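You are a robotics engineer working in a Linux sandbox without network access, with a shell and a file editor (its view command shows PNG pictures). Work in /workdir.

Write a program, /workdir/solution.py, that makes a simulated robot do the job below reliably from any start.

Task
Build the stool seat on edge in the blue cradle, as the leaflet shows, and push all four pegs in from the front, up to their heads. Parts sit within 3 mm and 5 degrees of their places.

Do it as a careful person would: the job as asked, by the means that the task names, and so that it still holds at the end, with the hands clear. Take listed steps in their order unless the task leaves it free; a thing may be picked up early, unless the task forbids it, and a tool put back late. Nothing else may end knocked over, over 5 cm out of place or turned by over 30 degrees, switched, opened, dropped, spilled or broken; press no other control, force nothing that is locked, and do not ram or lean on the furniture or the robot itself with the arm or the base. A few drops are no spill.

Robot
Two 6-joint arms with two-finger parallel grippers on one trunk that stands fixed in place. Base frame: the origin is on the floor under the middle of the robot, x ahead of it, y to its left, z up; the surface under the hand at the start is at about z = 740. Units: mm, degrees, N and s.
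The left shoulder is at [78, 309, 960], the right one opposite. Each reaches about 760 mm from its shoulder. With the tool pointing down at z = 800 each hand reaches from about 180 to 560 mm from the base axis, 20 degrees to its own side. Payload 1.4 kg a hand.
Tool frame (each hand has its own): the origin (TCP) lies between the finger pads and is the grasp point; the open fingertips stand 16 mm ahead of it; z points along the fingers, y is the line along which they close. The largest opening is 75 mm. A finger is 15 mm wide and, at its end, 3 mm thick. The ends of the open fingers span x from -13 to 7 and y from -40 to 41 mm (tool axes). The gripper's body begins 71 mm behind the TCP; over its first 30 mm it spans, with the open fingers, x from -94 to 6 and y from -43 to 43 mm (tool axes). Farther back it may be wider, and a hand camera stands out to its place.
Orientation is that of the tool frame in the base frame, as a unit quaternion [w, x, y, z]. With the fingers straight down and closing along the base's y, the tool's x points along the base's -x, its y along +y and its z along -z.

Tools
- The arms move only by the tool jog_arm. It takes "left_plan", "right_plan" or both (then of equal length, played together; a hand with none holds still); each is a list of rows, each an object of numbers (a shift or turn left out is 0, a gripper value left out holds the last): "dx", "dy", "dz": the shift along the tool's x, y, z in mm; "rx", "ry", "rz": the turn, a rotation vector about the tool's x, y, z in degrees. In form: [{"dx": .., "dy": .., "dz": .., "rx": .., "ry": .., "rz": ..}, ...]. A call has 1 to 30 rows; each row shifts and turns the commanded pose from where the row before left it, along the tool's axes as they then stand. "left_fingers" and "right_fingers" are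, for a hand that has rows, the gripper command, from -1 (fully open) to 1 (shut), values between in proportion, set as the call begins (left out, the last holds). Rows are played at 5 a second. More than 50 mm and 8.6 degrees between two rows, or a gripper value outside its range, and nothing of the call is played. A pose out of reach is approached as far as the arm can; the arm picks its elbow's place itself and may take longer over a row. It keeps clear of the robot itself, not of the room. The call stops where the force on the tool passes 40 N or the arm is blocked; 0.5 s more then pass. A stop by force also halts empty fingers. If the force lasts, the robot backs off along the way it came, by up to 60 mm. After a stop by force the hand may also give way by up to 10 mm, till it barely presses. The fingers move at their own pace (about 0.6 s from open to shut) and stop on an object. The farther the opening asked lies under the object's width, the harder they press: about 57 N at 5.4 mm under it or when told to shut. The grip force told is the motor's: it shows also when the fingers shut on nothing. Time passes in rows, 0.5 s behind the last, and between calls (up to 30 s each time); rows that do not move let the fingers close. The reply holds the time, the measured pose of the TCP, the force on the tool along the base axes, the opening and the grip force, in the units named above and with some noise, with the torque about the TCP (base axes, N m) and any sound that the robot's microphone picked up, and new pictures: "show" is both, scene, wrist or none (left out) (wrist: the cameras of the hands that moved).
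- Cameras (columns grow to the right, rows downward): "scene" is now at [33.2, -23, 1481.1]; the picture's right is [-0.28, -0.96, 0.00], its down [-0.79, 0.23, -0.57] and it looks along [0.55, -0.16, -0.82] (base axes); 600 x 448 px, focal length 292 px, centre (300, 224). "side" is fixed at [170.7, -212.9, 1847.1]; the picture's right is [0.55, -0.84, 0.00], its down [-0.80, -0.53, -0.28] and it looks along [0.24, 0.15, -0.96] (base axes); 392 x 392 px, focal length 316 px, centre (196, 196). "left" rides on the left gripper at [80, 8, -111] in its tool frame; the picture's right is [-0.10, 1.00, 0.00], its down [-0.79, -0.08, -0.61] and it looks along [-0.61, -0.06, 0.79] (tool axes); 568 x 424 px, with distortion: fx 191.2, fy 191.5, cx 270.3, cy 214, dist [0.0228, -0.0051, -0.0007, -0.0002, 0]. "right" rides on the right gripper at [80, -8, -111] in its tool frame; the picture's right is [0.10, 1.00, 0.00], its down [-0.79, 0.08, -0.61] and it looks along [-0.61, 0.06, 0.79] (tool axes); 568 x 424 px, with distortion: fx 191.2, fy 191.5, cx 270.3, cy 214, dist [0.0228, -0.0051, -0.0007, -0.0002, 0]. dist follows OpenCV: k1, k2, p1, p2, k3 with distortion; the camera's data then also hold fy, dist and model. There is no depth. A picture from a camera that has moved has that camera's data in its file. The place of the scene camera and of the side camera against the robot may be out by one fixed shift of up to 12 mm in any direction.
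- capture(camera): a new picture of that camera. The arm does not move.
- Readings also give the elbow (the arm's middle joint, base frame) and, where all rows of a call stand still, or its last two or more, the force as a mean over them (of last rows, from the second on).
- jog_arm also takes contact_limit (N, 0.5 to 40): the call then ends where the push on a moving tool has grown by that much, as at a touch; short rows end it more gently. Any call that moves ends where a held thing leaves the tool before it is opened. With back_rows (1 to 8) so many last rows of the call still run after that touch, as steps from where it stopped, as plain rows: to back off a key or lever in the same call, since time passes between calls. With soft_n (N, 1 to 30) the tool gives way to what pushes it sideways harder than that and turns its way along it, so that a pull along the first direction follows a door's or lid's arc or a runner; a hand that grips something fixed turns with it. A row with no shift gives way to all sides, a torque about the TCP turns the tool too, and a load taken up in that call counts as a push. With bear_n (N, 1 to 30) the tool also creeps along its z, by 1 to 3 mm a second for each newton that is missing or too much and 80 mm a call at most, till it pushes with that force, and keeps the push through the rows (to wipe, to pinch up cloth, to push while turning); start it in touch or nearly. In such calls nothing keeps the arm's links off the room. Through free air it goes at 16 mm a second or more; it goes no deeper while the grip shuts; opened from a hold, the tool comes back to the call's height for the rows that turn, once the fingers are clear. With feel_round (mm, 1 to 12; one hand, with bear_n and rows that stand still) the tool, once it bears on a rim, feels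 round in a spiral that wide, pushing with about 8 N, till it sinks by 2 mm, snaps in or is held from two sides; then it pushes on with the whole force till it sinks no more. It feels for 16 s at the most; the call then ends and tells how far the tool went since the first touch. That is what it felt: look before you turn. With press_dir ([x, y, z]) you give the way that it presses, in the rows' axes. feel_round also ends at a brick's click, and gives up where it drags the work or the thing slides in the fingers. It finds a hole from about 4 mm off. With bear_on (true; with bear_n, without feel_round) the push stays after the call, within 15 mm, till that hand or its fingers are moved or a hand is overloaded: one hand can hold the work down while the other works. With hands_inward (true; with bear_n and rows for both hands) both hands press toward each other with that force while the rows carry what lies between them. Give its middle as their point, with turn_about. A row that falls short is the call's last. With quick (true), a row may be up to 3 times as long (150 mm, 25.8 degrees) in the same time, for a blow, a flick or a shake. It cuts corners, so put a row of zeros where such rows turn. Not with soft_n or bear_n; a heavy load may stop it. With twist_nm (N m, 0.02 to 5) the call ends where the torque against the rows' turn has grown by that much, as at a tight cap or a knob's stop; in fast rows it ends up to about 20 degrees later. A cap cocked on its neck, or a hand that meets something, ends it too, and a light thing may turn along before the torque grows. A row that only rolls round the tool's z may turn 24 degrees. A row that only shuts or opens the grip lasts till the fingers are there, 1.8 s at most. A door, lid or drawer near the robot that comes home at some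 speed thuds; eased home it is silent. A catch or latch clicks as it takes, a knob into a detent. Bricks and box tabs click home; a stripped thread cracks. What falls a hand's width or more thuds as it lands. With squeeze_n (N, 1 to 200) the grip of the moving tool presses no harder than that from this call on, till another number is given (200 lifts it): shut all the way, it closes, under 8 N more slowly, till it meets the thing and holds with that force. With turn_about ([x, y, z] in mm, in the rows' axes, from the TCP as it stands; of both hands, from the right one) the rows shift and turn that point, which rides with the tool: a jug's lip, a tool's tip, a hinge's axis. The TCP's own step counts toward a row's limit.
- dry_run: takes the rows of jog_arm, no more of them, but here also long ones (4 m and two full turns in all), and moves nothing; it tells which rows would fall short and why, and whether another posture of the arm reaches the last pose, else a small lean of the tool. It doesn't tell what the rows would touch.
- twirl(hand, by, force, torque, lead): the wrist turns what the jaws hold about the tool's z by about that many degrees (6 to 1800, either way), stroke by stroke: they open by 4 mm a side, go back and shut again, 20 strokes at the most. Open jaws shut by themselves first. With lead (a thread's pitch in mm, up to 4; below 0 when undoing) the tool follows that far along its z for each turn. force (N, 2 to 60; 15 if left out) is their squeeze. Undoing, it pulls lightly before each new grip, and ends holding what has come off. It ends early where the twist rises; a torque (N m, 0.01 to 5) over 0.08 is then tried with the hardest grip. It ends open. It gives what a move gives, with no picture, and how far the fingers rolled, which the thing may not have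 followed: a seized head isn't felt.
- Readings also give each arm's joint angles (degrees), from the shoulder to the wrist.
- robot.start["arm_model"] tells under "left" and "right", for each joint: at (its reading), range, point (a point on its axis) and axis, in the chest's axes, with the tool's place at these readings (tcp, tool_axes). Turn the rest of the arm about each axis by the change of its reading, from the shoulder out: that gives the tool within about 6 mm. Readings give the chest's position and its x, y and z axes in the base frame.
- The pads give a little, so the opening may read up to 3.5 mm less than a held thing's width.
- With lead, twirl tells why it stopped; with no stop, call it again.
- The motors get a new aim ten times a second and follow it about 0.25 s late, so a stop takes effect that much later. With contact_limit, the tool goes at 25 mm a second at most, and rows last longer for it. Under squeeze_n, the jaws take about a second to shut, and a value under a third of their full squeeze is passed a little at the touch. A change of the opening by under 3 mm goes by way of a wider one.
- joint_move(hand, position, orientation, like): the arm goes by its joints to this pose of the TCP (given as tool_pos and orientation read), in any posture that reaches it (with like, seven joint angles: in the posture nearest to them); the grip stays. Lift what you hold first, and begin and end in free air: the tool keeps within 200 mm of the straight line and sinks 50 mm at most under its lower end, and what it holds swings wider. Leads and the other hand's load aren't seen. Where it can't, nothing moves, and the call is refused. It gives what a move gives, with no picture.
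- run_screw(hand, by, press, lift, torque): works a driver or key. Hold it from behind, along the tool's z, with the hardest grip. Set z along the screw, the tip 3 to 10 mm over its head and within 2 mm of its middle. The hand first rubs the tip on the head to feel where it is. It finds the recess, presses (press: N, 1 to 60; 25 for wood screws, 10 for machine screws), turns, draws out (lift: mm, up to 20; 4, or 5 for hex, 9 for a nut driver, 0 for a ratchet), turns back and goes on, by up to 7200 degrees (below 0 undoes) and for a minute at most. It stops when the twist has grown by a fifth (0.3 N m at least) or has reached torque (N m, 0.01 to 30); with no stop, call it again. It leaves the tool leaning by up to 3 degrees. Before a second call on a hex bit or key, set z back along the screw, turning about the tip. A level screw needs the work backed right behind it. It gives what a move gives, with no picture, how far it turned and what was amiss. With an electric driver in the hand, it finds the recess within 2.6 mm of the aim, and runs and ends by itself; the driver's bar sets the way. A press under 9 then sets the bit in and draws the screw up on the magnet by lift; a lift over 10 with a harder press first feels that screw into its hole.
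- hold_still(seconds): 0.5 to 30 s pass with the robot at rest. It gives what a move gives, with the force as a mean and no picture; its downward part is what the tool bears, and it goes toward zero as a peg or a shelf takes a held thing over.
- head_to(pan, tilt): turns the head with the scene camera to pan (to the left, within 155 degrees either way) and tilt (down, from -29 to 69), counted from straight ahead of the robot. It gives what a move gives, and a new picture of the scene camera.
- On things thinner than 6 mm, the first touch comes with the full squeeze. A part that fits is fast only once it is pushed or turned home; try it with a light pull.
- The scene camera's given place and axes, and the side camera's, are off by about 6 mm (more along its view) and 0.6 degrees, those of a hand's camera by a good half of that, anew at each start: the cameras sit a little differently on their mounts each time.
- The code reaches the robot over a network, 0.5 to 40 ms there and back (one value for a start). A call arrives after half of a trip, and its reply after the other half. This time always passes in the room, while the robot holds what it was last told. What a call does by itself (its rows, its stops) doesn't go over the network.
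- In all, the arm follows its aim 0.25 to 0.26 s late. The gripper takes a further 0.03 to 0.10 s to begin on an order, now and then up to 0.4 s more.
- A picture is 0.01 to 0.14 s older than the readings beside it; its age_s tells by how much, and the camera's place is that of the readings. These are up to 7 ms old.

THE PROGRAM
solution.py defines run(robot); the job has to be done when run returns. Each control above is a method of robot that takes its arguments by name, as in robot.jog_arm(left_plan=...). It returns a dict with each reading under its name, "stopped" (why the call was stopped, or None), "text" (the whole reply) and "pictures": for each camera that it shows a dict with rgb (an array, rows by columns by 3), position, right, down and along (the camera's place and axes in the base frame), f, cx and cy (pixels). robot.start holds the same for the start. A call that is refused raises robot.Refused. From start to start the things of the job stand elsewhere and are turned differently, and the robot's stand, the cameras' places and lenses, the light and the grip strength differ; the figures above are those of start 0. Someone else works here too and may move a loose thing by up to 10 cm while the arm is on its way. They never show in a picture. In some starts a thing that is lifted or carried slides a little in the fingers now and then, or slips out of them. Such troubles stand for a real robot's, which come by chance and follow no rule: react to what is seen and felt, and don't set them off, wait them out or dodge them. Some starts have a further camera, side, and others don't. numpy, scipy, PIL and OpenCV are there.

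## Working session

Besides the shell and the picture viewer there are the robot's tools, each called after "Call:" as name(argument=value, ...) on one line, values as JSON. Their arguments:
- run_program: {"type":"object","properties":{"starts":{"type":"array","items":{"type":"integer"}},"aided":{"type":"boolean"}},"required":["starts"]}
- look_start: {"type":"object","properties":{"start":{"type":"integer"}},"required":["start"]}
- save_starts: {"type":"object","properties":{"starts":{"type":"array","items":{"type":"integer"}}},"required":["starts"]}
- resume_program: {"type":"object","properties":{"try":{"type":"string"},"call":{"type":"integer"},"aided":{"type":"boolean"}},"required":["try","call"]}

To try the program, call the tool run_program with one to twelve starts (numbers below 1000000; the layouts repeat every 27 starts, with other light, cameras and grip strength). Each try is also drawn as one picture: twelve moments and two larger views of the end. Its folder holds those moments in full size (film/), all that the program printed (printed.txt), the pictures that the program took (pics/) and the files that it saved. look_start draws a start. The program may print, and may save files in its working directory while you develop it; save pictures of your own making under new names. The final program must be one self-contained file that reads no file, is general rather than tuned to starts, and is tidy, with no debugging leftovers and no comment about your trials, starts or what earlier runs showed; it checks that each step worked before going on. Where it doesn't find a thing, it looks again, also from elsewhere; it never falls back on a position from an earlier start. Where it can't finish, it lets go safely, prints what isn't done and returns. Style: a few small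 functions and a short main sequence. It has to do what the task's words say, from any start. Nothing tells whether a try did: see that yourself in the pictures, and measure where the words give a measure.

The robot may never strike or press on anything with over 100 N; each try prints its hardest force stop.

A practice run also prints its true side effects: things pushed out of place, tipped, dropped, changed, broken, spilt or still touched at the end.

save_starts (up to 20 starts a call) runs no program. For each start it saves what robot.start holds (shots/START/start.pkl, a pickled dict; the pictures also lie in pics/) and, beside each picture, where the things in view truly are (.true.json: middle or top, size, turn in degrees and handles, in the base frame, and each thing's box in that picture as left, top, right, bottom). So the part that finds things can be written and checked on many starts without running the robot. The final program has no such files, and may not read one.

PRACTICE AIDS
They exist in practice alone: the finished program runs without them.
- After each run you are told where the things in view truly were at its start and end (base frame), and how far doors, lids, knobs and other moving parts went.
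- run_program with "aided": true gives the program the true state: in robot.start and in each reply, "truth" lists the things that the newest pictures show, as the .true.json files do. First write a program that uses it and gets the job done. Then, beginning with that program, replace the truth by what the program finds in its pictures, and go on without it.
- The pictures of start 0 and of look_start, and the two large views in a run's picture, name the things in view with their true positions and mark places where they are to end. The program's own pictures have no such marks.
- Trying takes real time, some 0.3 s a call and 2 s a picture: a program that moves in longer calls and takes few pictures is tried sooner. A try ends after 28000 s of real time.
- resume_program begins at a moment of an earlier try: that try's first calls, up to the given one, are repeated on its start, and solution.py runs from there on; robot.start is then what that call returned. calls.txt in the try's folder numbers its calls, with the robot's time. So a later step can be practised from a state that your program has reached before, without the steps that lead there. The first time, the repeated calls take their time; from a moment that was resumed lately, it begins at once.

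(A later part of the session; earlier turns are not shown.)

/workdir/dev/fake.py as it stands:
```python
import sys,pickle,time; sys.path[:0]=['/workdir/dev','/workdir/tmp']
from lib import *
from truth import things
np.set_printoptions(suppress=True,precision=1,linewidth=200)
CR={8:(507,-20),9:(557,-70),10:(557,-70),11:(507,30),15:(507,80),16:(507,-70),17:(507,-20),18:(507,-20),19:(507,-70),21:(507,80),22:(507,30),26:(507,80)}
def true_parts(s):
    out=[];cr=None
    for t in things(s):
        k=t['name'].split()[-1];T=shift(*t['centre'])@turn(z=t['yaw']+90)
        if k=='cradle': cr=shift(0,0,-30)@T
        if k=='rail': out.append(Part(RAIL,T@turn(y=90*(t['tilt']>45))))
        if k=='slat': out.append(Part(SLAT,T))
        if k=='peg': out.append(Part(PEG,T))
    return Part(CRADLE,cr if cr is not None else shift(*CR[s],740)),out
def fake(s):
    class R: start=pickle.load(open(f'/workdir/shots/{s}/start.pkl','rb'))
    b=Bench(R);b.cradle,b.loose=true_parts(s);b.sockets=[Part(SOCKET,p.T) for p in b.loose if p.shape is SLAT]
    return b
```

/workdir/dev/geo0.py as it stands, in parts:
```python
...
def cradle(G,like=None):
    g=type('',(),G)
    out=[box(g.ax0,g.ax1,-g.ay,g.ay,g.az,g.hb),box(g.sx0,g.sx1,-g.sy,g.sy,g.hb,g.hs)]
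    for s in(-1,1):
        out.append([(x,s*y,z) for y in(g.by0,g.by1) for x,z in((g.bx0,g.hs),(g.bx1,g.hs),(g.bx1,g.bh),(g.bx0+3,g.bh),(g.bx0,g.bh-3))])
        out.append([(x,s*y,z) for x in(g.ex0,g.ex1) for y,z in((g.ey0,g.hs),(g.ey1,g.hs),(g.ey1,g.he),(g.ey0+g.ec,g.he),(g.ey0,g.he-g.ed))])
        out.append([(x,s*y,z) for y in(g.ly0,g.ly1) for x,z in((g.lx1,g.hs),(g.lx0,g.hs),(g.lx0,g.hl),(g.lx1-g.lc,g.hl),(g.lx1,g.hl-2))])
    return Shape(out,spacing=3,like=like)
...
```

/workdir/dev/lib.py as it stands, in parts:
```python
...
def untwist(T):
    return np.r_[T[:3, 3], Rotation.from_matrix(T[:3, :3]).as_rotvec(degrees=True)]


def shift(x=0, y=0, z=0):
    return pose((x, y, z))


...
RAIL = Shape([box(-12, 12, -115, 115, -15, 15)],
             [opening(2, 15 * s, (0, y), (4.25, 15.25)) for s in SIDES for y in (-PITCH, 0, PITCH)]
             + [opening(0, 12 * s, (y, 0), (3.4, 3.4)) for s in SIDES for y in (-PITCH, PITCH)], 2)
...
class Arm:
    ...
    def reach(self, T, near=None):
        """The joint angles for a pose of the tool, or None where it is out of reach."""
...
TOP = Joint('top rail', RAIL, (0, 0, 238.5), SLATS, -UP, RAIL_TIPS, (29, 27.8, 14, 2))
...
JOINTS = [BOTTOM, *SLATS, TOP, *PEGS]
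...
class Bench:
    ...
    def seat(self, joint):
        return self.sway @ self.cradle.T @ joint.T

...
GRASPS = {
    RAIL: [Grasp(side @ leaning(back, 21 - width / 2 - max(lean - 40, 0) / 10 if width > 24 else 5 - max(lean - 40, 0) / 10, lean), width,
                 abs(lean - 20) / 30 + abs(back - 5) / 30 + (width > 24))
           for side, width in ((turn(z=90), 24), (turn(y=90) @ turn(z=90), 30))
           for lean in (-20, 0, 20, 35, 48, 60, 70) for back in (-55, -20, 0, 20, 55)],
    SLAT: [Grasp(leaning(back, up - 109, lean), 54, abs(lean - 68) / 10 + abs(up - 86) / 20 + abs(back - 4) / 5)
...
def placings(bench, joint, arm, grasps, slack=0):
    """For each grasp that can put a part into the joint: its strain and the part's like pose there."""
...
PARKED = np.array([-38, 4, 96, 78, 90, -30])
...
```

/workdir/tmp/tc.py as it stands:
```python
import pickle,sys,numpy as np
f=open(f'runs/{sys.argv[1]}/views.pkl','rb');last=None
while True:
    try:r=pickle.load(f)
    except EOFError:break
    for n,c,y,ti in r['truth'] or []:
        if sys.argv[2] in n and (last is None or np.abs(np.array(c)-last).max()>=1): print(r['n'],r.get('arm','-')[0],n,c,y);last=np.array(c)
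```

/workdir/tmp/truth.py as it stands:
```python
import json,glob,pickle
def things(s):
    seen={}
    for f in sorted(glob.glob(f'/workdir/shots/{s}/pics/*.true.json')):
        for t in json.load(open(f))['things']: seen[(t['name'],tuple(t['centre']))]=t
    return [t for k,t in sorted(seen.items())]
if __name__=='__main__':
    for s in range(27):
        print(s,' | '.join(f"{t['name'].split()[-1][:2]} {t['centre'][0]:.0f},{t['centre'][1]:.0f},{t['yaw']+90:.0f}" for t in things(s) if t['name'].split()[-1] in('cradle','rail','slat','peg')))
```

```bash
cd /workdir; export OMP_NUM_THREADS=1 OPENBLAS_NUM_THREADS=1; python3 - <<'E'
import sys,time;sys.path[:0]=['/workdir/dev','/workdir/tmp']
import lib
from fake import *
lib.log=lambda *a:None
np.set_printoptions(suppress=True,precision=0,linewidth=200)
for s in (9,10,4,3):
    b=fake(s)
    for a in b.arms: a.reading=PARKED.astype(float)
    for j in JOINTS[:4]: b.built[j]=0
    print(s,b.cradle.T[:3,3])
    for a in b.arms:
        pl=placings(b,TOP,a,GRASPS[RAIL])
        for g,(c,S) in sorted(pl.items(),key=lambda x:x[1][0]+x[0].cost)[:4]:
            T=b.seat(TOP)@S@g.T
            print('  ',a.name,round(c,1),round(g.cost,1),untwist(g.T),g.width,a.reach(T),a.reach(shift(z=54)@T))
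E
grep -h "^effort\|^## top rail N" runs/056_start117/fits.txt runs/0*_start{9,10,36,37,63,64,90,91}/fits.txt 2>/dev/null| grep -A3 "top rail" | head -40
```

```text
9 [557. -70. 740.]
   left 7.8 3.3 [ -0. -55.   2. -84.  84.  59.] 24 [ 19.  51.  51.  36.  27. -44.] [ 19.  55.  31.  52.  27. -44.]
   right 11.3 1.8 [  0.   0.   2. -84.  84.  59.] 24 [ 10.  50.  51.  54.  22. -62.] [ 10.  55.  28.  71.  22. -62.]
10 [557. -70. 740.]
   left 7.7 3.3 [ -0. -55.   2. -84.  84.  59.] 24 [ 19.  51.  52.  35.  28. -44.] [ 19.  55.  31.  51.  28. -44.]
   left 17.4 2.2 [ -0. -20.   2. -84.  84.  59.] 24 [ 23.  54.  47.  32.  30. -39.] [ 23.  62.  19.  53.  30. -39.]
   right 11.2 1.8 [  0.   0.   2. -84.  84.  59.] 24 [ 10.  50.  51.  54.  22. -62.] [ 10.  55.  28.  71.  22. -62.]
4 [507.  80. 740.]
   left 2.3 1.8 [  0.   0.   2. -84.  84.  59.] 24 [ 10.  35.  76.  44.  22. -63.] [ 10.  35.  64.  56.  22. -63.]
   left 2.5 2.2 [ -0. -20.   2. -84.  84.  59.] 24 [  8.  36.  74.  51.  21. -69.] [  8.  36.  61.  63.  21. -69.]
   left 4.3 1.5 [  0.   0.   3. -91.  91.  52.] 24 [ 12.  37.  66.  56.  32. -66.] [ 12.  39.  50.  70.  32. -66.]
   left 6.0 1.8 [ -0. -20.   3. -91.  91.  52.] 24 [ 10.  37.  65.  61.  31. -71.] [ 10.  40.  49.  75.  31. -71.]
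   right 0.0 1.8 [  0.   0.   2. -84.  84.  59.] 24 [ 28.  42.  68.  17.  34. -33.] [ 28.  42.  57.  29.  34. -33.]
   right 0.0 2.2 [ -0. -20.   2. -84.  84.  59.] 24 [ 26.  40.  71.  18.  32. -35.] [ 26.  40.  60.  30.  32. -35.]
   right 0.0 3.3 [ -0. -55.   2. -84.  84.  59.] 24 [ 22.  38.  75.  21.  30. -40.] [ 22.  37.  64.  33.  30. -40.]
   right 3.5 3.0 [ -0. -55.   3. -91.  91.  52.] 24 [ 24.  42.  61.  42.  38. -48.] [ 24.  45.  43.  56.  38. -48.]
3 [ 380. -337.  740.]
   right 2.1 0.7 [   0.    0.    5. -107.  107.   34.] 24 [-16.  -2. 107.  55.  60. -56.] [-16.  -1.  94.  68.  60. -56.]
   right 1.6 1.3 [   0.   20.    5. -107.  107.   34.] 24 [-13.   0. 106.  53.  61. -52.] [-13.   1.  93.  66.  61. -52.]
   right 1.8 1.1 [  0.   0.   4. -99.  99.  44.] 24 [-22.  -6. 116.  47.  47. -58.] [-22.  -6. 104.  59.  47. -58.]
   right 0.8 2.5 [   0.   55.    5. -107.  107.   34.] 24 [ -7.   4. 102.  51.  63. -47.] [ -7.   5.  89.  63.  63. -47.]
## top rail None
effort inf 4.5
effort 1.5 False
effort 0 False
--
## top rail None
effort inf 3.5
effort 0.2 False
effort 0.0 False
--
## top rail None
## top rail None
effort inf 3.6
effort 0.2 False
effort 0.2 False
--
## top rail None
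effort inf 4.8
effort 1.2 False
effort 0.8 False
--
## top rail None
effort inf 6.7
effort 1.3 False
effort 0.4 False
--
## top rail None
effort inf 6.0
effort 1.2 False
effort 0.5 False
```

```bash
cd /workdir; for r in runs/056_start117 runs/0*_start{9,10,36,37,63,64,90,91}; do [ -f $r/fits.txt ] || continue; echo "$r $(python3 tmp/tc.py ${r#runs/} cradle 2>/dev/null | head -1) $(awk '/^## top rail None/{f=1} /^## left peg/{f=0} f' $r/fits.txt | grep "^effort\|^  push\|Setback:" | cut -c1-16 | tr '\n' ' ')"; done
```

```text
runs/056_start117 1 l seat cradle [557.0, -70.0, 770.0] -90.0 effort inf 4.5 effort 1.5 False   push 30.9 1 as   push 17.7 0 as   push 8.2 0 asi 
runs/024_start9 2 l seat cradle [557.0, -70.0, 770.0] -90.0 
runs/028_start9  
runs/029_start9  effort inf 3.5 effort 0.2 False   push 28.1 0 sl   push 16.7 0 sl   push 10.8 0 sl 
runs/021_start10 1 l seat cradle [557.0, -70.0, 770.0] -90.0 
runs/030_start36 1 l seat cradle [557.0, -70.0, 770.0] -90.0 
runs/030_start37 1 l seat cradle [560.0, -79.0, 770.0] -88.0 
runs/032_start63  <run_path>.Setba effort inf 3.6 effort 0.2 False   push 5.8 0 sla 
runs/042_start64 1 l seat cradle [557.0, -70.0, 770.0] -90.0 effort inf 4.8 effort 1.2 False   push 29.3 1 as   push 15.5 0 as   push 3.9 0 asi 
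runs/043_start90 1 l seat cradle [557.0, -70.0, 770.0] -90.0 effort inf 6.7 effort 1.3 False   push 34.6 1 as   push 18.9 0 as   push 17.6 1 as 
runs/046_start91 1 l seat cradle [557.0, -70.0, 770.0] -90.0 effort inf 6.0 effort 1.2 False   push 30.6 1 as   push 31.1 1 as   push 28.6 1 as   push 21.1 0 as   push 10.8 0 as 
```

```bash
cd /workdir; for r in 061_start165 061_start114 056_start99; do grep -A1 "^## top rail None\|^## left peg of the top rail None" runs/$r/fits.txt | grep -v "^--" | tr '\n' ' '; echo; done; grep "^  call 205 " runs/061_start165/fits.txt; cp -r src src_v11
```

```text
## top rail None SNAP call 171 ## left peg of the top rail None SNAP call 201 ## left peg of the top rail None SNAP call 205 ## left peg of the top rail None SNAP call 290 ## left peg of the top rail None SNAP call 300 ## left peg of the top rail None SNAP call 309 
## top rail None SNAP call 162 ## top rail None SNAP call 195 ## top rail None SNAP call 212 ## top rail None SNAP call 218 ## left peg of the top rail None SNAP call 254 
## top rail None SNAP call 173 ## left peg of the top rail None SNAP call 216 ## left peg of the top rail None SNAP call 281 
  call 205 jog_arm t=582.8  [] w=74.9,47.6 
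```

Call:
run_program(starts=[219,246,144,145,124,136,141,139,129,134,123,130], aided=true)

```text
start 219: the program ran to its end; ended at 1252 s after 490 calls; force stops 0; side effects: none; picture: runs/062_start219/film.png
truly, at the start (base frame, mm): seat slat middle [512.0, -15.0, 859.0], turned -135.0 degrees; seat slat middle [569.0, -72.0, 859.0], turned -135.0 degrees; seat slat middle [625.0, -128.0, 859.0], turned -135.0 degrees; mortised rail middle [116.0, -720.0, 755.0], turned -52.0 degrees; square peg middle [456.0, -114.0, 756.0], turned -135.0 degrees; square peg middle [199.0, -451.0, 756.0], turned -133.0 degrees; mortised rail middle [355.0, -548.0, 764.0], turned -120.0 degrees; square peg middle [527.0, -185.0, 756.0], turned -135.0 degrees; square peg middle [272.0, -518.0, 756.0], turned -133.0 degrees; seat cradle middle [380.0, -337.0, 770.0], turned -135.0 degrees; parts board middle [191.0, -532.0, 744.0], turned -133.0 degrees; seat leaflet middle [585.0, -542.0, 873.0], turned -135.0 degrees; parts board middle [537.0, -104.0, 759.0], turned -135.0 degrees
truly, at the end (base frame, mm): seat slat middle [432.0, -287.0, 884.0], turned -135.0 degrees; seat slat middle [381.0, -337.0, 884.0], turned -135.0 degrees; seat slat middle [330.0, -388.0, 884.0], turned -135.0 degrees; mortised rail middle [381.0, -337.0, 789.0], turned 45.0 degrees; square peg middle [322.0, -380.0, 979.0], turned -135.0 degrees; square peg middle [321.0, -380.0, 789.0], turned -45.0 degrees; mortised rail middle [381.0, -337.0, 979.0], turned 45.0 degrees; square peg middle [424.0, -278.0, 979.0], turned -135.0 degrees; square peg middle [423.0, -278.0, 789.0], turned -135.0 degrees; parts board middle [191.0, -532.0, 744.0], turned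 -133.0 degrees; seat cradle middle [380.0, -337.0, 770.0], turned -135.0 degrees; seat leaflet middle [585.0, -542.0, 873.0], turned -135.0 degrees
survey 3 p0.48 p0.51 p0.55 p0.74 r0.57 r0.58 s0.55 s0.55 s0.64
br 0.0; ls 0.2; ms -0.5; rs 0.4; tr 0.1; lptr 6.6; lptr 0.3; rptr 7.1; rptr 0.3; left peg of the bottom rail: the part is not where it was
survey 3 p0.57 p0.57
lpbr 4.1; lpbr 0.2; rpbr 3.6; rpbr 0.5; review 0.2 -0.1 -0.3 0.8; The seat is built and all four pegs are home.

start 246: the program ran to its end; ended at 1760 s after 688 calls; force stops 0; side effects: none; picture: runs/062_start246/film.png
truly, at the start (base frame, mm): seat slat middle [512.0, -15.0, 859.0], turned -135.0 degrees; seat slat middle [569.0, -72.0, 859.0], turned -135.0 degrees; seat slat middle [625.0, -128.0, 859.0], turned -135.0 degrees; mortised rail middle [116.0, -720.0, 755.0], turned -52.0 degrees; square peg middle [456.0, -114.0, 756.0], turned -135.0 degrees; square peg middle [199.0, -451.0, 756.0], turned -133.0 degrees; mortised rail middle [355.0, -548.0, 764.0], turned -120.0 degrees; square peg middle [527.0, -185.0, 756.0], turned -135.0 degrees; square peg middle [272.0, -518.0, 756.0], turned -133.0 degrees; seat cradle middle [380.0, -337.0, 770.0], turned -135.0 degrees; parts board middle [191.0, -532.0, 744.0], turned -133.0 degrees; seat leaflet middle [585.0, -542.0, 873.0], turned -135.0 degrees
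truly, at the end (base frame, mm): seat slat middle [431.0, -287.0, 884.0], turned -135.0 degrees; seat slat middle [380.0, -338.0, 884.0], turned -135.0 degrees; seat slat middle [329.0, -389.0, 884.0], turned -135.0 degrees; mortised rail middle [380.0, -338.0, 789.0], turned 45.0 degrees; square peg middle [321.0, -381.0, 979.0], turned -135.0 degrees; square peg middle [321.0, -380.0, 789.0], turned -135.0 degrees; mortised rail middle [380.0, -338.0, 979.0], turned 45.0 degrees; square peg middle [422.0, -279.0, 979.0], turned -134.0 degrees; square peg middle [423.0, -279.0, 789.0], turned -135.0 degrees; parts board middle [192.0, -532.0, 744.0], turned -133.0 degrees; seat cradle middle [380.0, -337.0, 770.0], turned -135.0 degrees; seat leaflet middle [585.0, -542.0, 873.0], turned -135.0 degrees
survey 3 p0.52 p0.54 p0.60 p0.68 r0.41 r0.50 s0.45 s0.56 s0.61
br 0.8; ls 1.0; ms 1.0; rs 1.4; tr 0.1; left peg of the top rail: the part did not go in
lptr 3.6; lptr 0.1; survey 3 p0.53 p0.60 p0.60
rptr 4.0; rptr -0.5; left peg of the bottom rail: the cradle has been moved
survey 5 p0.56 p0.57
left peg of the bottom rail: the part is not where it was
survey 5 p0.53 p0.62
left peg of the bottom rail: the part is not where it was
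survey 5 p0.41 p0.56
left peg of the bottom rail: the part is not where it was
survey 5 p0.48 p0.56
lpbr 6.2; lpbr 0.2; rpbr 5.0; rpbr 0.3; review 0.9 0.4 0.1 0.9; The seat is built and all four pegs are home.

start 144: the program ran to its end; ended at 1114 s after 434 calls; force stops 0; side effects: none; picture: runs/062_start144/film.png
truly, at the start (base frame, mm): seat slat middle [460.0, 286.0, 859.0], turned -95.0 degrees; seat slat middle [540.0, 279.0, 859.0], turned -95.0 degrees; seat slat middle [619.0, 273.0, 859.0], turned -95.0 degrees; mortised rail middle [507.0, -342.0, 764.0], turned 0.0 degrees; square peg middle [481.0, 174.0, 756.0], turned -95.0 degrees; square peg middle [458.0, -272.0, 756.0], turned -90.0 degrees; mortised rail middle [507.0, -410.0, 764.0], turned 0.0 degrees; square peg middle [580.0, 165.0, 756.0], turned -95.0 degrees; square peg middle [558.0, -272.0, 756.0], turned -90.0 degrees; parts board middle [507.0, -337.0, 744.0], turned -90.0 degrees; parts board middle [536.0, 235.0, 759.0], turned -95.0 degrees
truly, at the end (base frame, mm): seat slat middle [558.0, 3.0, 884.0], turned -90.0 degrees; seat slat middle [558.0, -70.0, 884.0], turned -90.0 degrees; seat slat middle [558.0, -142.0, 884.0], turned -90.0 degrees; mortised rail middle [558.0, -70.0, 789.0], turned 90.0 degrees; square peg middle [546.0, -142.0, 789.0], turned -90.0 degrees; square peg middle [546.0, -141.0, 979.0], turned -90.0 degrees; mortised rail middle [558.0, -69.0, 979.0], turned 90.0 degrees; square peg middle [546.0, 2.0, 789.0], turned -90.0 degrees; square peg middle [545.0, 3.0, 979.0], turned -90.0 degrees; parts board middle [507.0, -337.0, 744.0], turned -90.0 degrees; parts board middle [535.0, 234.0, 759.0], turned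 -95.0 degrees
survey 3 p0.52 p0.55 p0.70 p0.73 r0.69 r0.83 s0.49 s0.63 s0.68
br 0.4; ls 1.5; ms -0.2; rs 1.8; tr -0.2; lptr 5.6; lptr 0.0; rptr 6.5; rptr -0.7; lpbr 3.6; lpbr 0.8; right peg of the bottom rail: the left hand does not reach far enough
survey 3 p0.57
rpbr 6.6; rpbr 1.7; review 1.2 0.6 0.1 0.6; The seat is built and all four pegs are home.

start 145: the program ran to its end; ended at 1098 s after 439 calls; force stops 0; side effects: none; picture: runs/062_start145/film.png
truly, at the start (base frame, mm): seat slat middle [437.0, 259.0, 859.0], turned -85.0 degrees; seat slat middle [517.0, 267.0, 859.0], turned -85.0 degrees; seat slat middle [596.0, 274.0, 859.0], turned -85.0 degrees; mortised rail middle [529.0, -359.0, 764.0], turned 7.0 degrees; square peg middle [478.0, 153.0, 756.0], turned -85.0 degrees; square peg middle [471.0, -296.0, 756.0], turned -83.0 degrees; mortised rail middle [524.0, -484.0, 762.0], turned 36.0 degrees; square peg middle [577.0, 162.0, 756.0], turned -85.0 degrees; square peg middle [570.0, -284.0, 756.0], turned -83.0 degrees; parts board middle [528.0, -354.0, 744.0], turned -83.0 degrees; parts board middle [521.0, 222.0, 759.0], turned -85.0 degrees
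truly, at the end (base frame, mm): seat slat middle [558.0, 2.0, 884.0], turned -90.0 degrees; seat slat middle [558.0, -70.0, 884.0], turned -90.0 degrees; seat slat middle [558.0, -142.0, 884.0], turned -90.0 degrees; mortised rail middle [558.0, -70.0, 789.0], turned 90.0 degrees; square peg middle [546.0, -142.0, 979.0], turned -90.0 degrees; square peg middle [546.0, -142.0, 789.0], turned -90.0 degrees; mortised rail middle [558.0, -70.0, 979.0], turned 90.0 degrees; square peg middle [546.0, 1.0, 789.0], turned -90.0 degrees; square peg middle [546.0, 2.0, 979.0], turned -89.0 degrees; parts board middle [528.0, -354.0, 744.0], turned -83.0 degrees; parts board middle [521.0, 222.0, 759.0], turned -84.0 degrees
survey 3 p0.42 p0.53 p0.54 p0.60 r0.72 r0.79 s0.50 s0.57 s0.60
br -0.1; ls 0.1; ms 2.2; rs 1.4; tr 0.4; lptr 4.6; lptr 0.3; rptr 4.5; rptr -0.2; lpbr 5.9; lpbr 1.5; rpbr 6.6; rpbr 0.0; review 1.1 0.4 0.3 0.2; The seat is built and all four pegs are home.

start 124: the program ran to its end; ended at 995 s after 391 calls; force stops 0; side effects: none; picture: runs/062_start124/film.png
truly, at the start (base frame, mm): seat slat middle [391.0, 277.0, 859.0], turned -86.0 degrees; seat slat middle [471.0, 283.0, 859.0], turned -86.0 degrees; seat slat middle [551.0, 289.0, 859.0], turned -86.0 degrees; mortised rail middle [594.0, -362.0, 764.0], turned -14.0 degrees; square peg middle [429.0, 170.0, 756.0], turned -86.0 degrees; square peg middle [460.0, -294.0, 756.0], turned -90.0 degrees; mortised rail middle [430.0, -450.0, 764.0], turned -178.0 degrees; square peg middle [529.0, 177.0, 756.0], turned -86.0 degrees; square peg middle [560.0, -294.0, 756.0], turned -90.0 degrees; parts board middle [474.0, 238.0, 759.0], turned -86.0 degrees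; parts board middle [509.0, -359.0, 744.0], turned -90.0 degrees
truly, at the end (base frame, mm): seat slat middle [508.0, 2.0, 884.0], turned -90.0 degrees; seat slat middle [508.0, -70.0, 884.0], turned -90.0 degrees; seat slat middle [508.0, -142.0, 884.0], turned -90.0 degrees; mortised rail middle [508.0, -70.0, 979.0], turned 90.0 degrees; square peg middle [496.0, -142.0, 979.0], turned -90.0 degrees; square peg middle [496.0, -142.0, 789.0], turned -90.0 degrees; mortised rail middle [508.0, -70.0, 789.0], turned -90.0 degrees; square peg middle [496.0, 2.0, 979.0], turned -89.0 degrees; square peg middle [496.0, 2.0, 789.0], turned -90.0 degrees; parts board middle [509.0, -359.0, 744.0], turned -90.0 degrees; parts board middle [474.0, 238.0, 759.0], turned -86.0 degrees
survey 3 p0.43 p0.56 p0.58 p0.72 r0.62 r0.78 s0.54 s0.60 s0.67
br -0.1; ls 0.6; ms 2.3; rs 0.2; tr 0.5; lptr 5.8; lptr 0.1; rptr 6.9; rptr -0.0; lpbr 7.5; lpbr 0.1; rpbr 7.6; rpbr -0.2; review 0.8 1.1 0.4 0.6; The seat is built and all four pegs are home.

start 136: the program ran to its end; ended at 1049 s after 405 calls; force stops 0; side effects: none; picture: runs/062_start136/film.png
truly, at the start (base frame, mm): seat slat middle [431.0, 316.0, 859.0], turned -83.0 degrees; seat slat middle [511.0, 326.0, 859.0], turned -83.0 degrees; seat slat middle [590.0, 335.0, 859.0], turned -83.0 degrees; mortised rail middle [481.0, -316.0, 764.0], turned -13.0 degrees; square peg middle [474.0, 211.0, 756.0], turned -83.0 degrees; square peg middle [448.0, -237.0, 756.0], turned -103.0 degrees; mortised rail middle [514.0, -384.0, 764.0], turned -22.0 degrees; square peg middle [573.0, 222.0, 756.0], turned -83.0 degrees; square peg middle [546.0, -258.0, 756.0], turned -103.0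 degrees; seat cradle middle [507.0, -20.0, 770.0], turned -90.0 degrees; parts board middle [516.0, 281.0, 759.0], turned -83.0 degrees; parts board middle [482.0, -311.0, 744.0], turned -103.0 degrees
truly, at the end (base frame, mm): seat slat middle [508.0, 52.0, 884.0], turned -90.0 degrees; seat slat middle [508.0, -20.0, 884.0], turned -90.0 degrees; seat slat middle [508.0, -92.0, 884.0], turned -90.0 degrees; mortised rail middle [508.0, -20.0, 979.0], turned 90.0 degrees; square peg middle [496.0, 52.0, 789.0], turned -90.0 degrees; square peg middle [496.0, -92.0, 789.0], turned -90.0 degrees; mortised rail middle [508.0, -20.0, 789.0], turned 90.0 degrees; square peg middle [496.0, 52.0, 979.0], turned -90.0 degrees; square peg middle [496.0, -92.0, 979.0], turned -90.0 degrees; parts board middle [483.0, -310.0, 744.0], turned -103.0 degrees; parts board middle [515.0, 281.0, 759.0], turned -83.0 degrees
survey 3 p0.39 p0.55 p0.59 p0.61 r0.68 r0.77 s0.37 s0.57 s0.59
br -0.9; ls 2.2; ms 1.7; rs 0.6; tr -0.6; lptr 6.8; lptr -0.8; right peg of the top rail: the part is not where it was
survey 3 p0.47 p0.59 p0.69
rptr 5.7; rptr -0.3; lpbr 4.2; lpbr 0.2; rpbr 5.1; rpbr 0.7; review 0.4 0.1 0.2 1.4; The seat is built and all four pegs are home.

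start 141: the program ran to its end; ended at 1180 s after 396 calls; force stops 0; side effects: none; picture: runs/062_start141/film.png
truly, at the start (base frame, mm): seat slat middle [408.0, 326.0, 859.0], turned -82.0 degrees; seat slat middle [487.0, 337.0, 859.0], turned -82.0 degrees; seat slat middle [566.0, 348.0, 859.0], turned -82.0 degrees; mortised rail middle [507.0, -307.0, 764.0], turned 10.0 degrees; square peg middle [453.0, 221.0, 756.0], turned -82.0 degrees; square peg middle [447.0, -247.0, 756.0], turned -80.0 degrees; mortised rail middle [463.0, -438.0, 762.0], turned -25.0 degrees; square peg middle [552.0, 235.0, 756.0], turned -82.0 degrees; square peg middle [546.0, -230.0, 756.0], turned -80.0 degrees; parts board middle [507.0, -302.0, 744.0], turned -80.0 degrees; parts board middle [493.0, 292.0, 759.0], turned -82.0 degrees
truly, at the end (base frame, mm): seat slat middle [507.0, 52.0, 884.0], turned -90.0 degrees; seat slat middle [507.0, -20.0, 884.0], turned -90.0 degrees; seat slat middle [507.0, -92.0, 884.0], turned -90.0 degrees; mortised rail middle [663.0, 38.0, 755.0], turned 90.0 degrees; square peg middle [452.0, 221.0, 756.0], turned -82.0 degrees; square peg middle [447.0, -247.0, 756.0], turned -80.0 degrees; mortised rail middle [507.0, -20.0, 789.0], turned 90.0 degrees; square peg middle [551.0, 235.0, 756.0], turned -82.0 degrees; square peg middle [546.0, -230.0, 756.0], turned -80.0 degrees; parts board middle [492.0, 292.0, 759.0], turned -82.0 degrees; parts board middle [507.0, -302.0, 744.0], turned -80.0 degrees
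survey 3 p0.33 p0.45 p0.45 p0.51 r0.66 r0.70 s0.37 s0.52 s0.60
br 1.9; ls 1.8; ms 0.6; rs 2.4; top rail: the part cannot be lined up
top rail: the part did not go in
tr 4.0; survey 5 p0.49 p0.56 p0.61 p0.67 r0.42
top rail: the part is not to be seen in its joint
survey 7 p0.46 p0.49 p0.62 p0.64
top rail: no such part is within reach
survey 5 p0.49 p0.53 p0.58 p0.59 r0.34
top rail: no such part is within reach
survey 5 p0.50 p0.53 p0.61 p0.61 r0.42
top rail: no such part is within reach
Not done: top rail, left peg of the top rail, right peg of the top rail, left peg of the bottom rail, right peg of the bottom rail.

start 139: the program ran to its end; ended at 1105 s after 405 calls; force stops 0; side effects: none; picture: runs/062_start139/film.png
truly, at the start (base frame, mm): seat slat middle [397.0, 434.0, 859.0], turned -85.0 degrees; seat slat middle [476.0, 441.0, 859.0], turned -85.0 degrees; seat slat middle [556.0, 448.0, 859.0], turned -85.0 degrees; mortised rail middle [524.0, -208.0, 764.0], turned -3.0 degrees; square peg middle [437.0, 327.0, 756.0], turned -85.0 degrees; square peg middle [478.0, -135.0, 756.0], turned -93.0 degrees; mortised rail middle [498.0, -316.0, 762.0], turned -12.0 degrees; square peg middle [536.0, 336.0, 756.0], turned -85.0 degrees; square peg middle [578.0, -141.0, 756.0], turned -93.0 degrees; parts board middle [480.0, 396.0, 759.0], turned -85.0 degrees; parts board middle [524.0, -203.0, 744.0], turned -93.0 degrees
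truly, at the end (base frame, mm): seat slat middle [508.0, 152.0, 884.0], turned -90.0 degrees; seat slat middle [508.0, 81.0, 884.0], turned -90.0 degrees; seat slat middle [508.0, 8.0, 884.0], turned -90.0 degrees; mortised rail middle [508.0, 80.0, 789.0], turned 90.0 degrees; square peg middle [496.0, 9.0, 789.0], turned -90.0 degrees; square peg middle [496.0, 152.0, 979.0], turned -90.0 degrees; mortised rail middle [508.0, 81.0, 979.0], turned 90.0 degrees; square peg middle [496.0, 153.0, 789.0], turned -90.0 degrees; square peg middle [496.0, 9.0, 979.0], turned -90.0 degrees; parts board middle [356.0, 406.0, 759.0], turned -50.0 degrees
survey 3 p0.51 p0.52 p0.62 p0.71 r0.46 r0.64 s0.32 s0.61 s0.69
br 0.3; ls 0.9; ms 0.3; right slat: the part is not where it was
survey 5 p0.36 p0.50 p0.66 p0.73 r0.55 s0.62
rs -0.0; tr 0.4; lptr 3.6; lptr 0.3; rptr 5.6; rptr 0.3; lpbr 4.7; lpbr 0.2; rpbr 4.7; rpbr 0.4; review 0.9 0.5 -0.1 1.0; The seat is built and all four pegs are home.

start 129: the program ran to its end; ended at 208 s after 65 calls; force stops 0; side effects: none; picture: runs/062_start129/film.png
truly, at the start (base frame, mm): seat slat middle [388.0, 399.0, 859.0], turned -81.0 degrees; seat slat middle [468.0, 411.0, 859.0], turned -81.0 degrees; seat slat middle [547.0, 423.0, 859.0], turned -81.0 degrees; mortised rail middle [521.0, -254.0, 764.0], turned -16.0 degrees; square peg middle [435.0, 295.0, 756.0], turned -81.0 degrees; square peg middle [492.0, -173.0, 756.0], turned -106.0 degrees; mortised rail middle [451.0, -302.0, 764.0], turned -21.0 degrees; square peg middle [534.0, 310.0, 756.0], turned -81.0 degrees; square peg middle [588.0, -200.0, 756.0], turned -106.0 degrees; parts board middle [474.0, 367.0, 759.0], turned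 -81.0 degrees; seat cradle middle [507.0, 80.0, 770.0], turned -90.0 degrees; parts board middle [522.0, -249.0, 744.0], turned -106.0 degrees
truly, at the end (base frame, mm): seat slat middle [388.0, 399.0, 859.0], turned -81.0 degrees; seat slat middle [468.0, 411.0, 859.0], turned -81.0 degrees; seat slat middle [547.0, 423.0, 859.0], turned -81.0 degrees; mortised rail middle [367.0, 98.0, 755.0], turned 95.0 degrees; square peg middle [435.0, 295.0, 756.0], turned -81.0 degrees; square peg middle [492.0, -173.0, 756.0], turned -106.0 degrees; mortised rail middle [451.0, -302.0, 764.0], turned -21.0 degrees; square peg middle [534.0, 310.0, 756.0], turned -81.0 degrees; square peg middle [588.0, -200.0, 756.0], turned -106.0 degrees; parts board middle [474.0, 367.0, 759.0], turned -81.0 degrees; parts board middle [522.0, -249.0, 744.0], turned -106.0 degrees
survey 3 p0.45 p0.46 p0.53 p0.58 r0.67 r0.77 s0.50 s0.58 s0.66
bottom rail: the part is not to be seen in the hand
bottom rail: the part is not to be seen in the hand
bottom rail: the part is not to be seen in the hand
bottom rail: the part is not to be seen in the hand
bottom rail: the part is not to be seen in the hand
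bottom rail: the part is not to be seen in the hand
Not done: bottom rail, left slat, middle slat, right slat, top rail, left peg of the top rail, right peg of the top rail, left peg of the bottom rail, right peg of the bottom rail.

start 134: the program ran to its end; ended at 1061 s after 405 calls; force stops 0; side effects: none; picture: runs/062_start134/film.png
truly, at the start (base frame, mm): seat slat middle [396.0, 414.0, 859.0], turned -89.0 degrees; seat slat middle [476.0, 416.0, 859.0], turned -89.0 degrees; seat slat middle [555.0, 418.0, 859.0], turned -89.0 degrees; mortised rail middle [507.0, -200.0, 764.0], turned 0.0 degrees; square peg middle [428.0, 305.0, 756.0], turned -89.0 degrees; square peg middle [457.0, -130.0, 756.0], turned -90.0 degrees; mortised rail middle [560.0, -391.0, 755.0], turned 169.0 degrees; square peg middle [528.0, 307.0, 756.0], turned -89.0 degrees; square peg middle [557.0, -130.0, 756.0], turned -90.0 degrees; parts board middle [476.0, 371.0, 759.0], turned -89.0 degrees; seat cradle middle [507.0, 80.0, 770.0], turned -90.0 degrees; parts board middle [507.0, -195.0, 744.0], turned -90.0 degrees
truly, at the end (base frame, mm): seat slat middle [508.0, 152.0, 884.0], turned -90.0 degrees; seat slat middle [508.0, 80.0, 884.0], turned -90.0 degrees; seat slat middle [508.0, 8.0, 884.0], turned -90.0 degrees; mortised rail middle [508.0, 80.0, 789.0], turned 90.0 degrees; square peg middle [496.0, 8.0, 789.0], turned -90.0 degrees; square peg middle [496.0, 152.0, 979.0], turned -90.0 degrees; mortised rail middle [508.0, 81.0, 979.0], turned -90.0 degrees; square peg middle [496.0, 152.0, 789.0], turned -90.0 degrees; square peg middle [496.0, 9.0, 979.0], turned -90.0 degrees; parts board middle [476.0,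 371.0, 759.0], turned -89.0 degrees
survey 3 p0.52 p0.58 p0.69 p0.70 r0.55 r0.80 s0.49 s0.57 s0.70
br 0.3; ls 1.5; ms 0.7; rs 0.4; top rail: the part is not where it was
survey 3 p0.41 p0.47 p0.58 p0.67 r0.61
tr -0.7; lptr 5.0; lptr 0.4; rptr 5.0; rptr -0.7; lpbr 7.7; lpbr 0.3; rpbr 6.3; rpbr 0.1; review 1.0 1.3 0.7 0.8; The seat is built and all four pegs are home.

start 123: the program ran to its end; ended at 1401 s after 523 calls; force stops 0; side effects: none; picture: runs/062_start123/film.png
truly, at the start (base frame, mm): seat slat middle [424.0, 406.0, 859.0], turned -90.0 degrees; seat slat middle [504.0, 406.0, 859.0], turned -90.0 degrees; seat slat middle [584.0, 405.0, 859.0], turned -90.0 degrees; mortised rail middle [497.0, -232.0, 764.0], turned -19.0 degrees; square peg middle [454.0, 296.0, 756.0], turned -90.0 degrees; square peg middle [472.0, -149.0, 756.0], turned -109.0 degrees; mortised rail middle [563.0, -388.0, 752.0], turned 2.0 degrees; square peg middle [554.0, 295.0, 756.0], turned -90.0 degrees; square peg middle [567.0, -182.0, 756.0], turned -109.0 degrees; parts board middle [498.0, -227.0, 744.0], turned -109.0 degrees; parts board middle [504.0, 361.0, 759.0], turned -90.0 degrees
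truly, at the end (base frame, mm): seat slat middle [508.0, 152.0, 884.0], turned -90.0 degrees; seat slat middle [508.0, 80.0, 884.0], turned -90.0 degrees; seat slat middle [508.0, 8.0, 884.0], turned -90.0 degrees; mortised rail middle [508.0, 80.0, 789.0], turned 90.0 degrees; square peg middle [496.0, 8.0, 789.0], turned -90.0 degrees; square peg middle [496.0, 152.0, 979.0], turned -90.0 degrees; mortised rail middle [508.0, 80.0, 979.0], turned 90.0 degrees; square peg middle [496.0, 152.0, 789.0], turned -90.0 degrees; square peg middle [496.0, 8.0, 979.0], turned -90.0 degrees; parts board middle [503.0, 360.0, 759.0], turned -90.0 degrees; parts board middle [498.0, -227.0, 744.0], turned -109.0 degrees
survey 3 p0.50 p0.50 p0.55 p0.68 r0.55 r0.77 s0.53 s0.54 s0.58
br 0.5; ls 0.6; ms 0.2; rs 0.3; top rail: the part cannot be reached
tr 0.1; survey 3 p0.40 p0.44 p0.58 p0.67
lptr 5.5; lptr -0.0; right peg of the top rail: the part is not where it was
survey 5 p0.51 p0.59 p0.61
rptr 5.4; rptr 0.4; left peg of the bottom rail: the part is not where it was
survey 5 p0.55 p0.70
left peg of the bottom rail: the part is not where it was
survey 5 p0.52 p0.64
left peg of the bottom rail: the cradle has been moved
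lpbr 5.2; lpbr 0.1; survey 5 p0.60
rpbr 4.5; rpbr 0.5; review 0.4 0.1 0.5 0.5; The seat is built and all four pegs are home.

start 130: the program ran to its end; ended at 1137 s after 440 calls; force stops 0; side effects: none; picture: runs/062_start130/film.png
truly, at the start (base frame, mm): seat slat middle [466.0, 386.0, 859.0], turned -93.0 degrees; seat slat middle [546.0, 382.0, 859.0], turned -93.0 degrees; seat slat middle [626.0, 378.0, 859.0], turned -93.0 degrees; mortised rail middle [620.0, -229.0, 764.0], turned -173.0 degrees; square peg middle [491.0, 275.0, 756.0], turned -93.0 degrees; square peg middle [452.0, -209.0, 756.0], turned -83.0 degrees; mortised rail middle [563.0, -350.0, 764.0], turned 7.0 degrees; square peg middle [590.0, 270.0, 756.0], turned -93.0 degrees; square peg middle [551.0, -197.0, 756.0], turned -83.0 degrees; parts board middle [509.0, -268.0, 744.0], turned -83.0 degrees; parts board middle [543.0, 337.0, 759.0], turned -93.0 degrees
truly, at the end (base frame, mm): seat slat middle [508.0, 101.0, 884.0], turned -90.0 degrees; seat slat middle [508.0, 29.0, 884.0], turned -90.0 degrees; seat slat middle [508.0, -43.0, 884.0], turned -90.0 degrees; mortised rail middle [508.0, 29.0, 789.0], turned -90.0 degrees; square peg middle [496.0, 101.0, 979.0], turned -90.0 degrees; square peg middle [496.0, -43.0, 789.0], turned -90.0 degrees; mortised rail middle [508.0, 29.0, 979.0], turned 90.0 degrees; square peg middle [496.0, 102.0, 789.0], turned -90.0 degrees; square peg middle [496.0, -43.0, 979.0], turned -89.0 degrees; parts board middle [542.0, 337.0, 759.0], turned -93.0 degrees; parts board middle [509.0, -268.0, 744.0], turned -83.0 degrees
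survey 4 p0.38 p0.45 p0.56 p0.58 r0.52 r0.62 s0.48 s0.51 s0.65
br 0.5; ls 0.7; ms 0.5; rs 1.5; tr -1.1; left peg of the top rail: the part is not where it was
survey 3 p0.33 p0.43 p0.44 p0.57
lptr 14.5; lptr -0.3; rptr 5.8; rptr 0.6; lpbr 4.3; lpbr 0.9; rpbr 3.7; right peg of the bottom rail: the part does not go home
rpbr 0.4; review 0.4 0.5 0.6 0.4; The seat is built and all four pegs are home.
```

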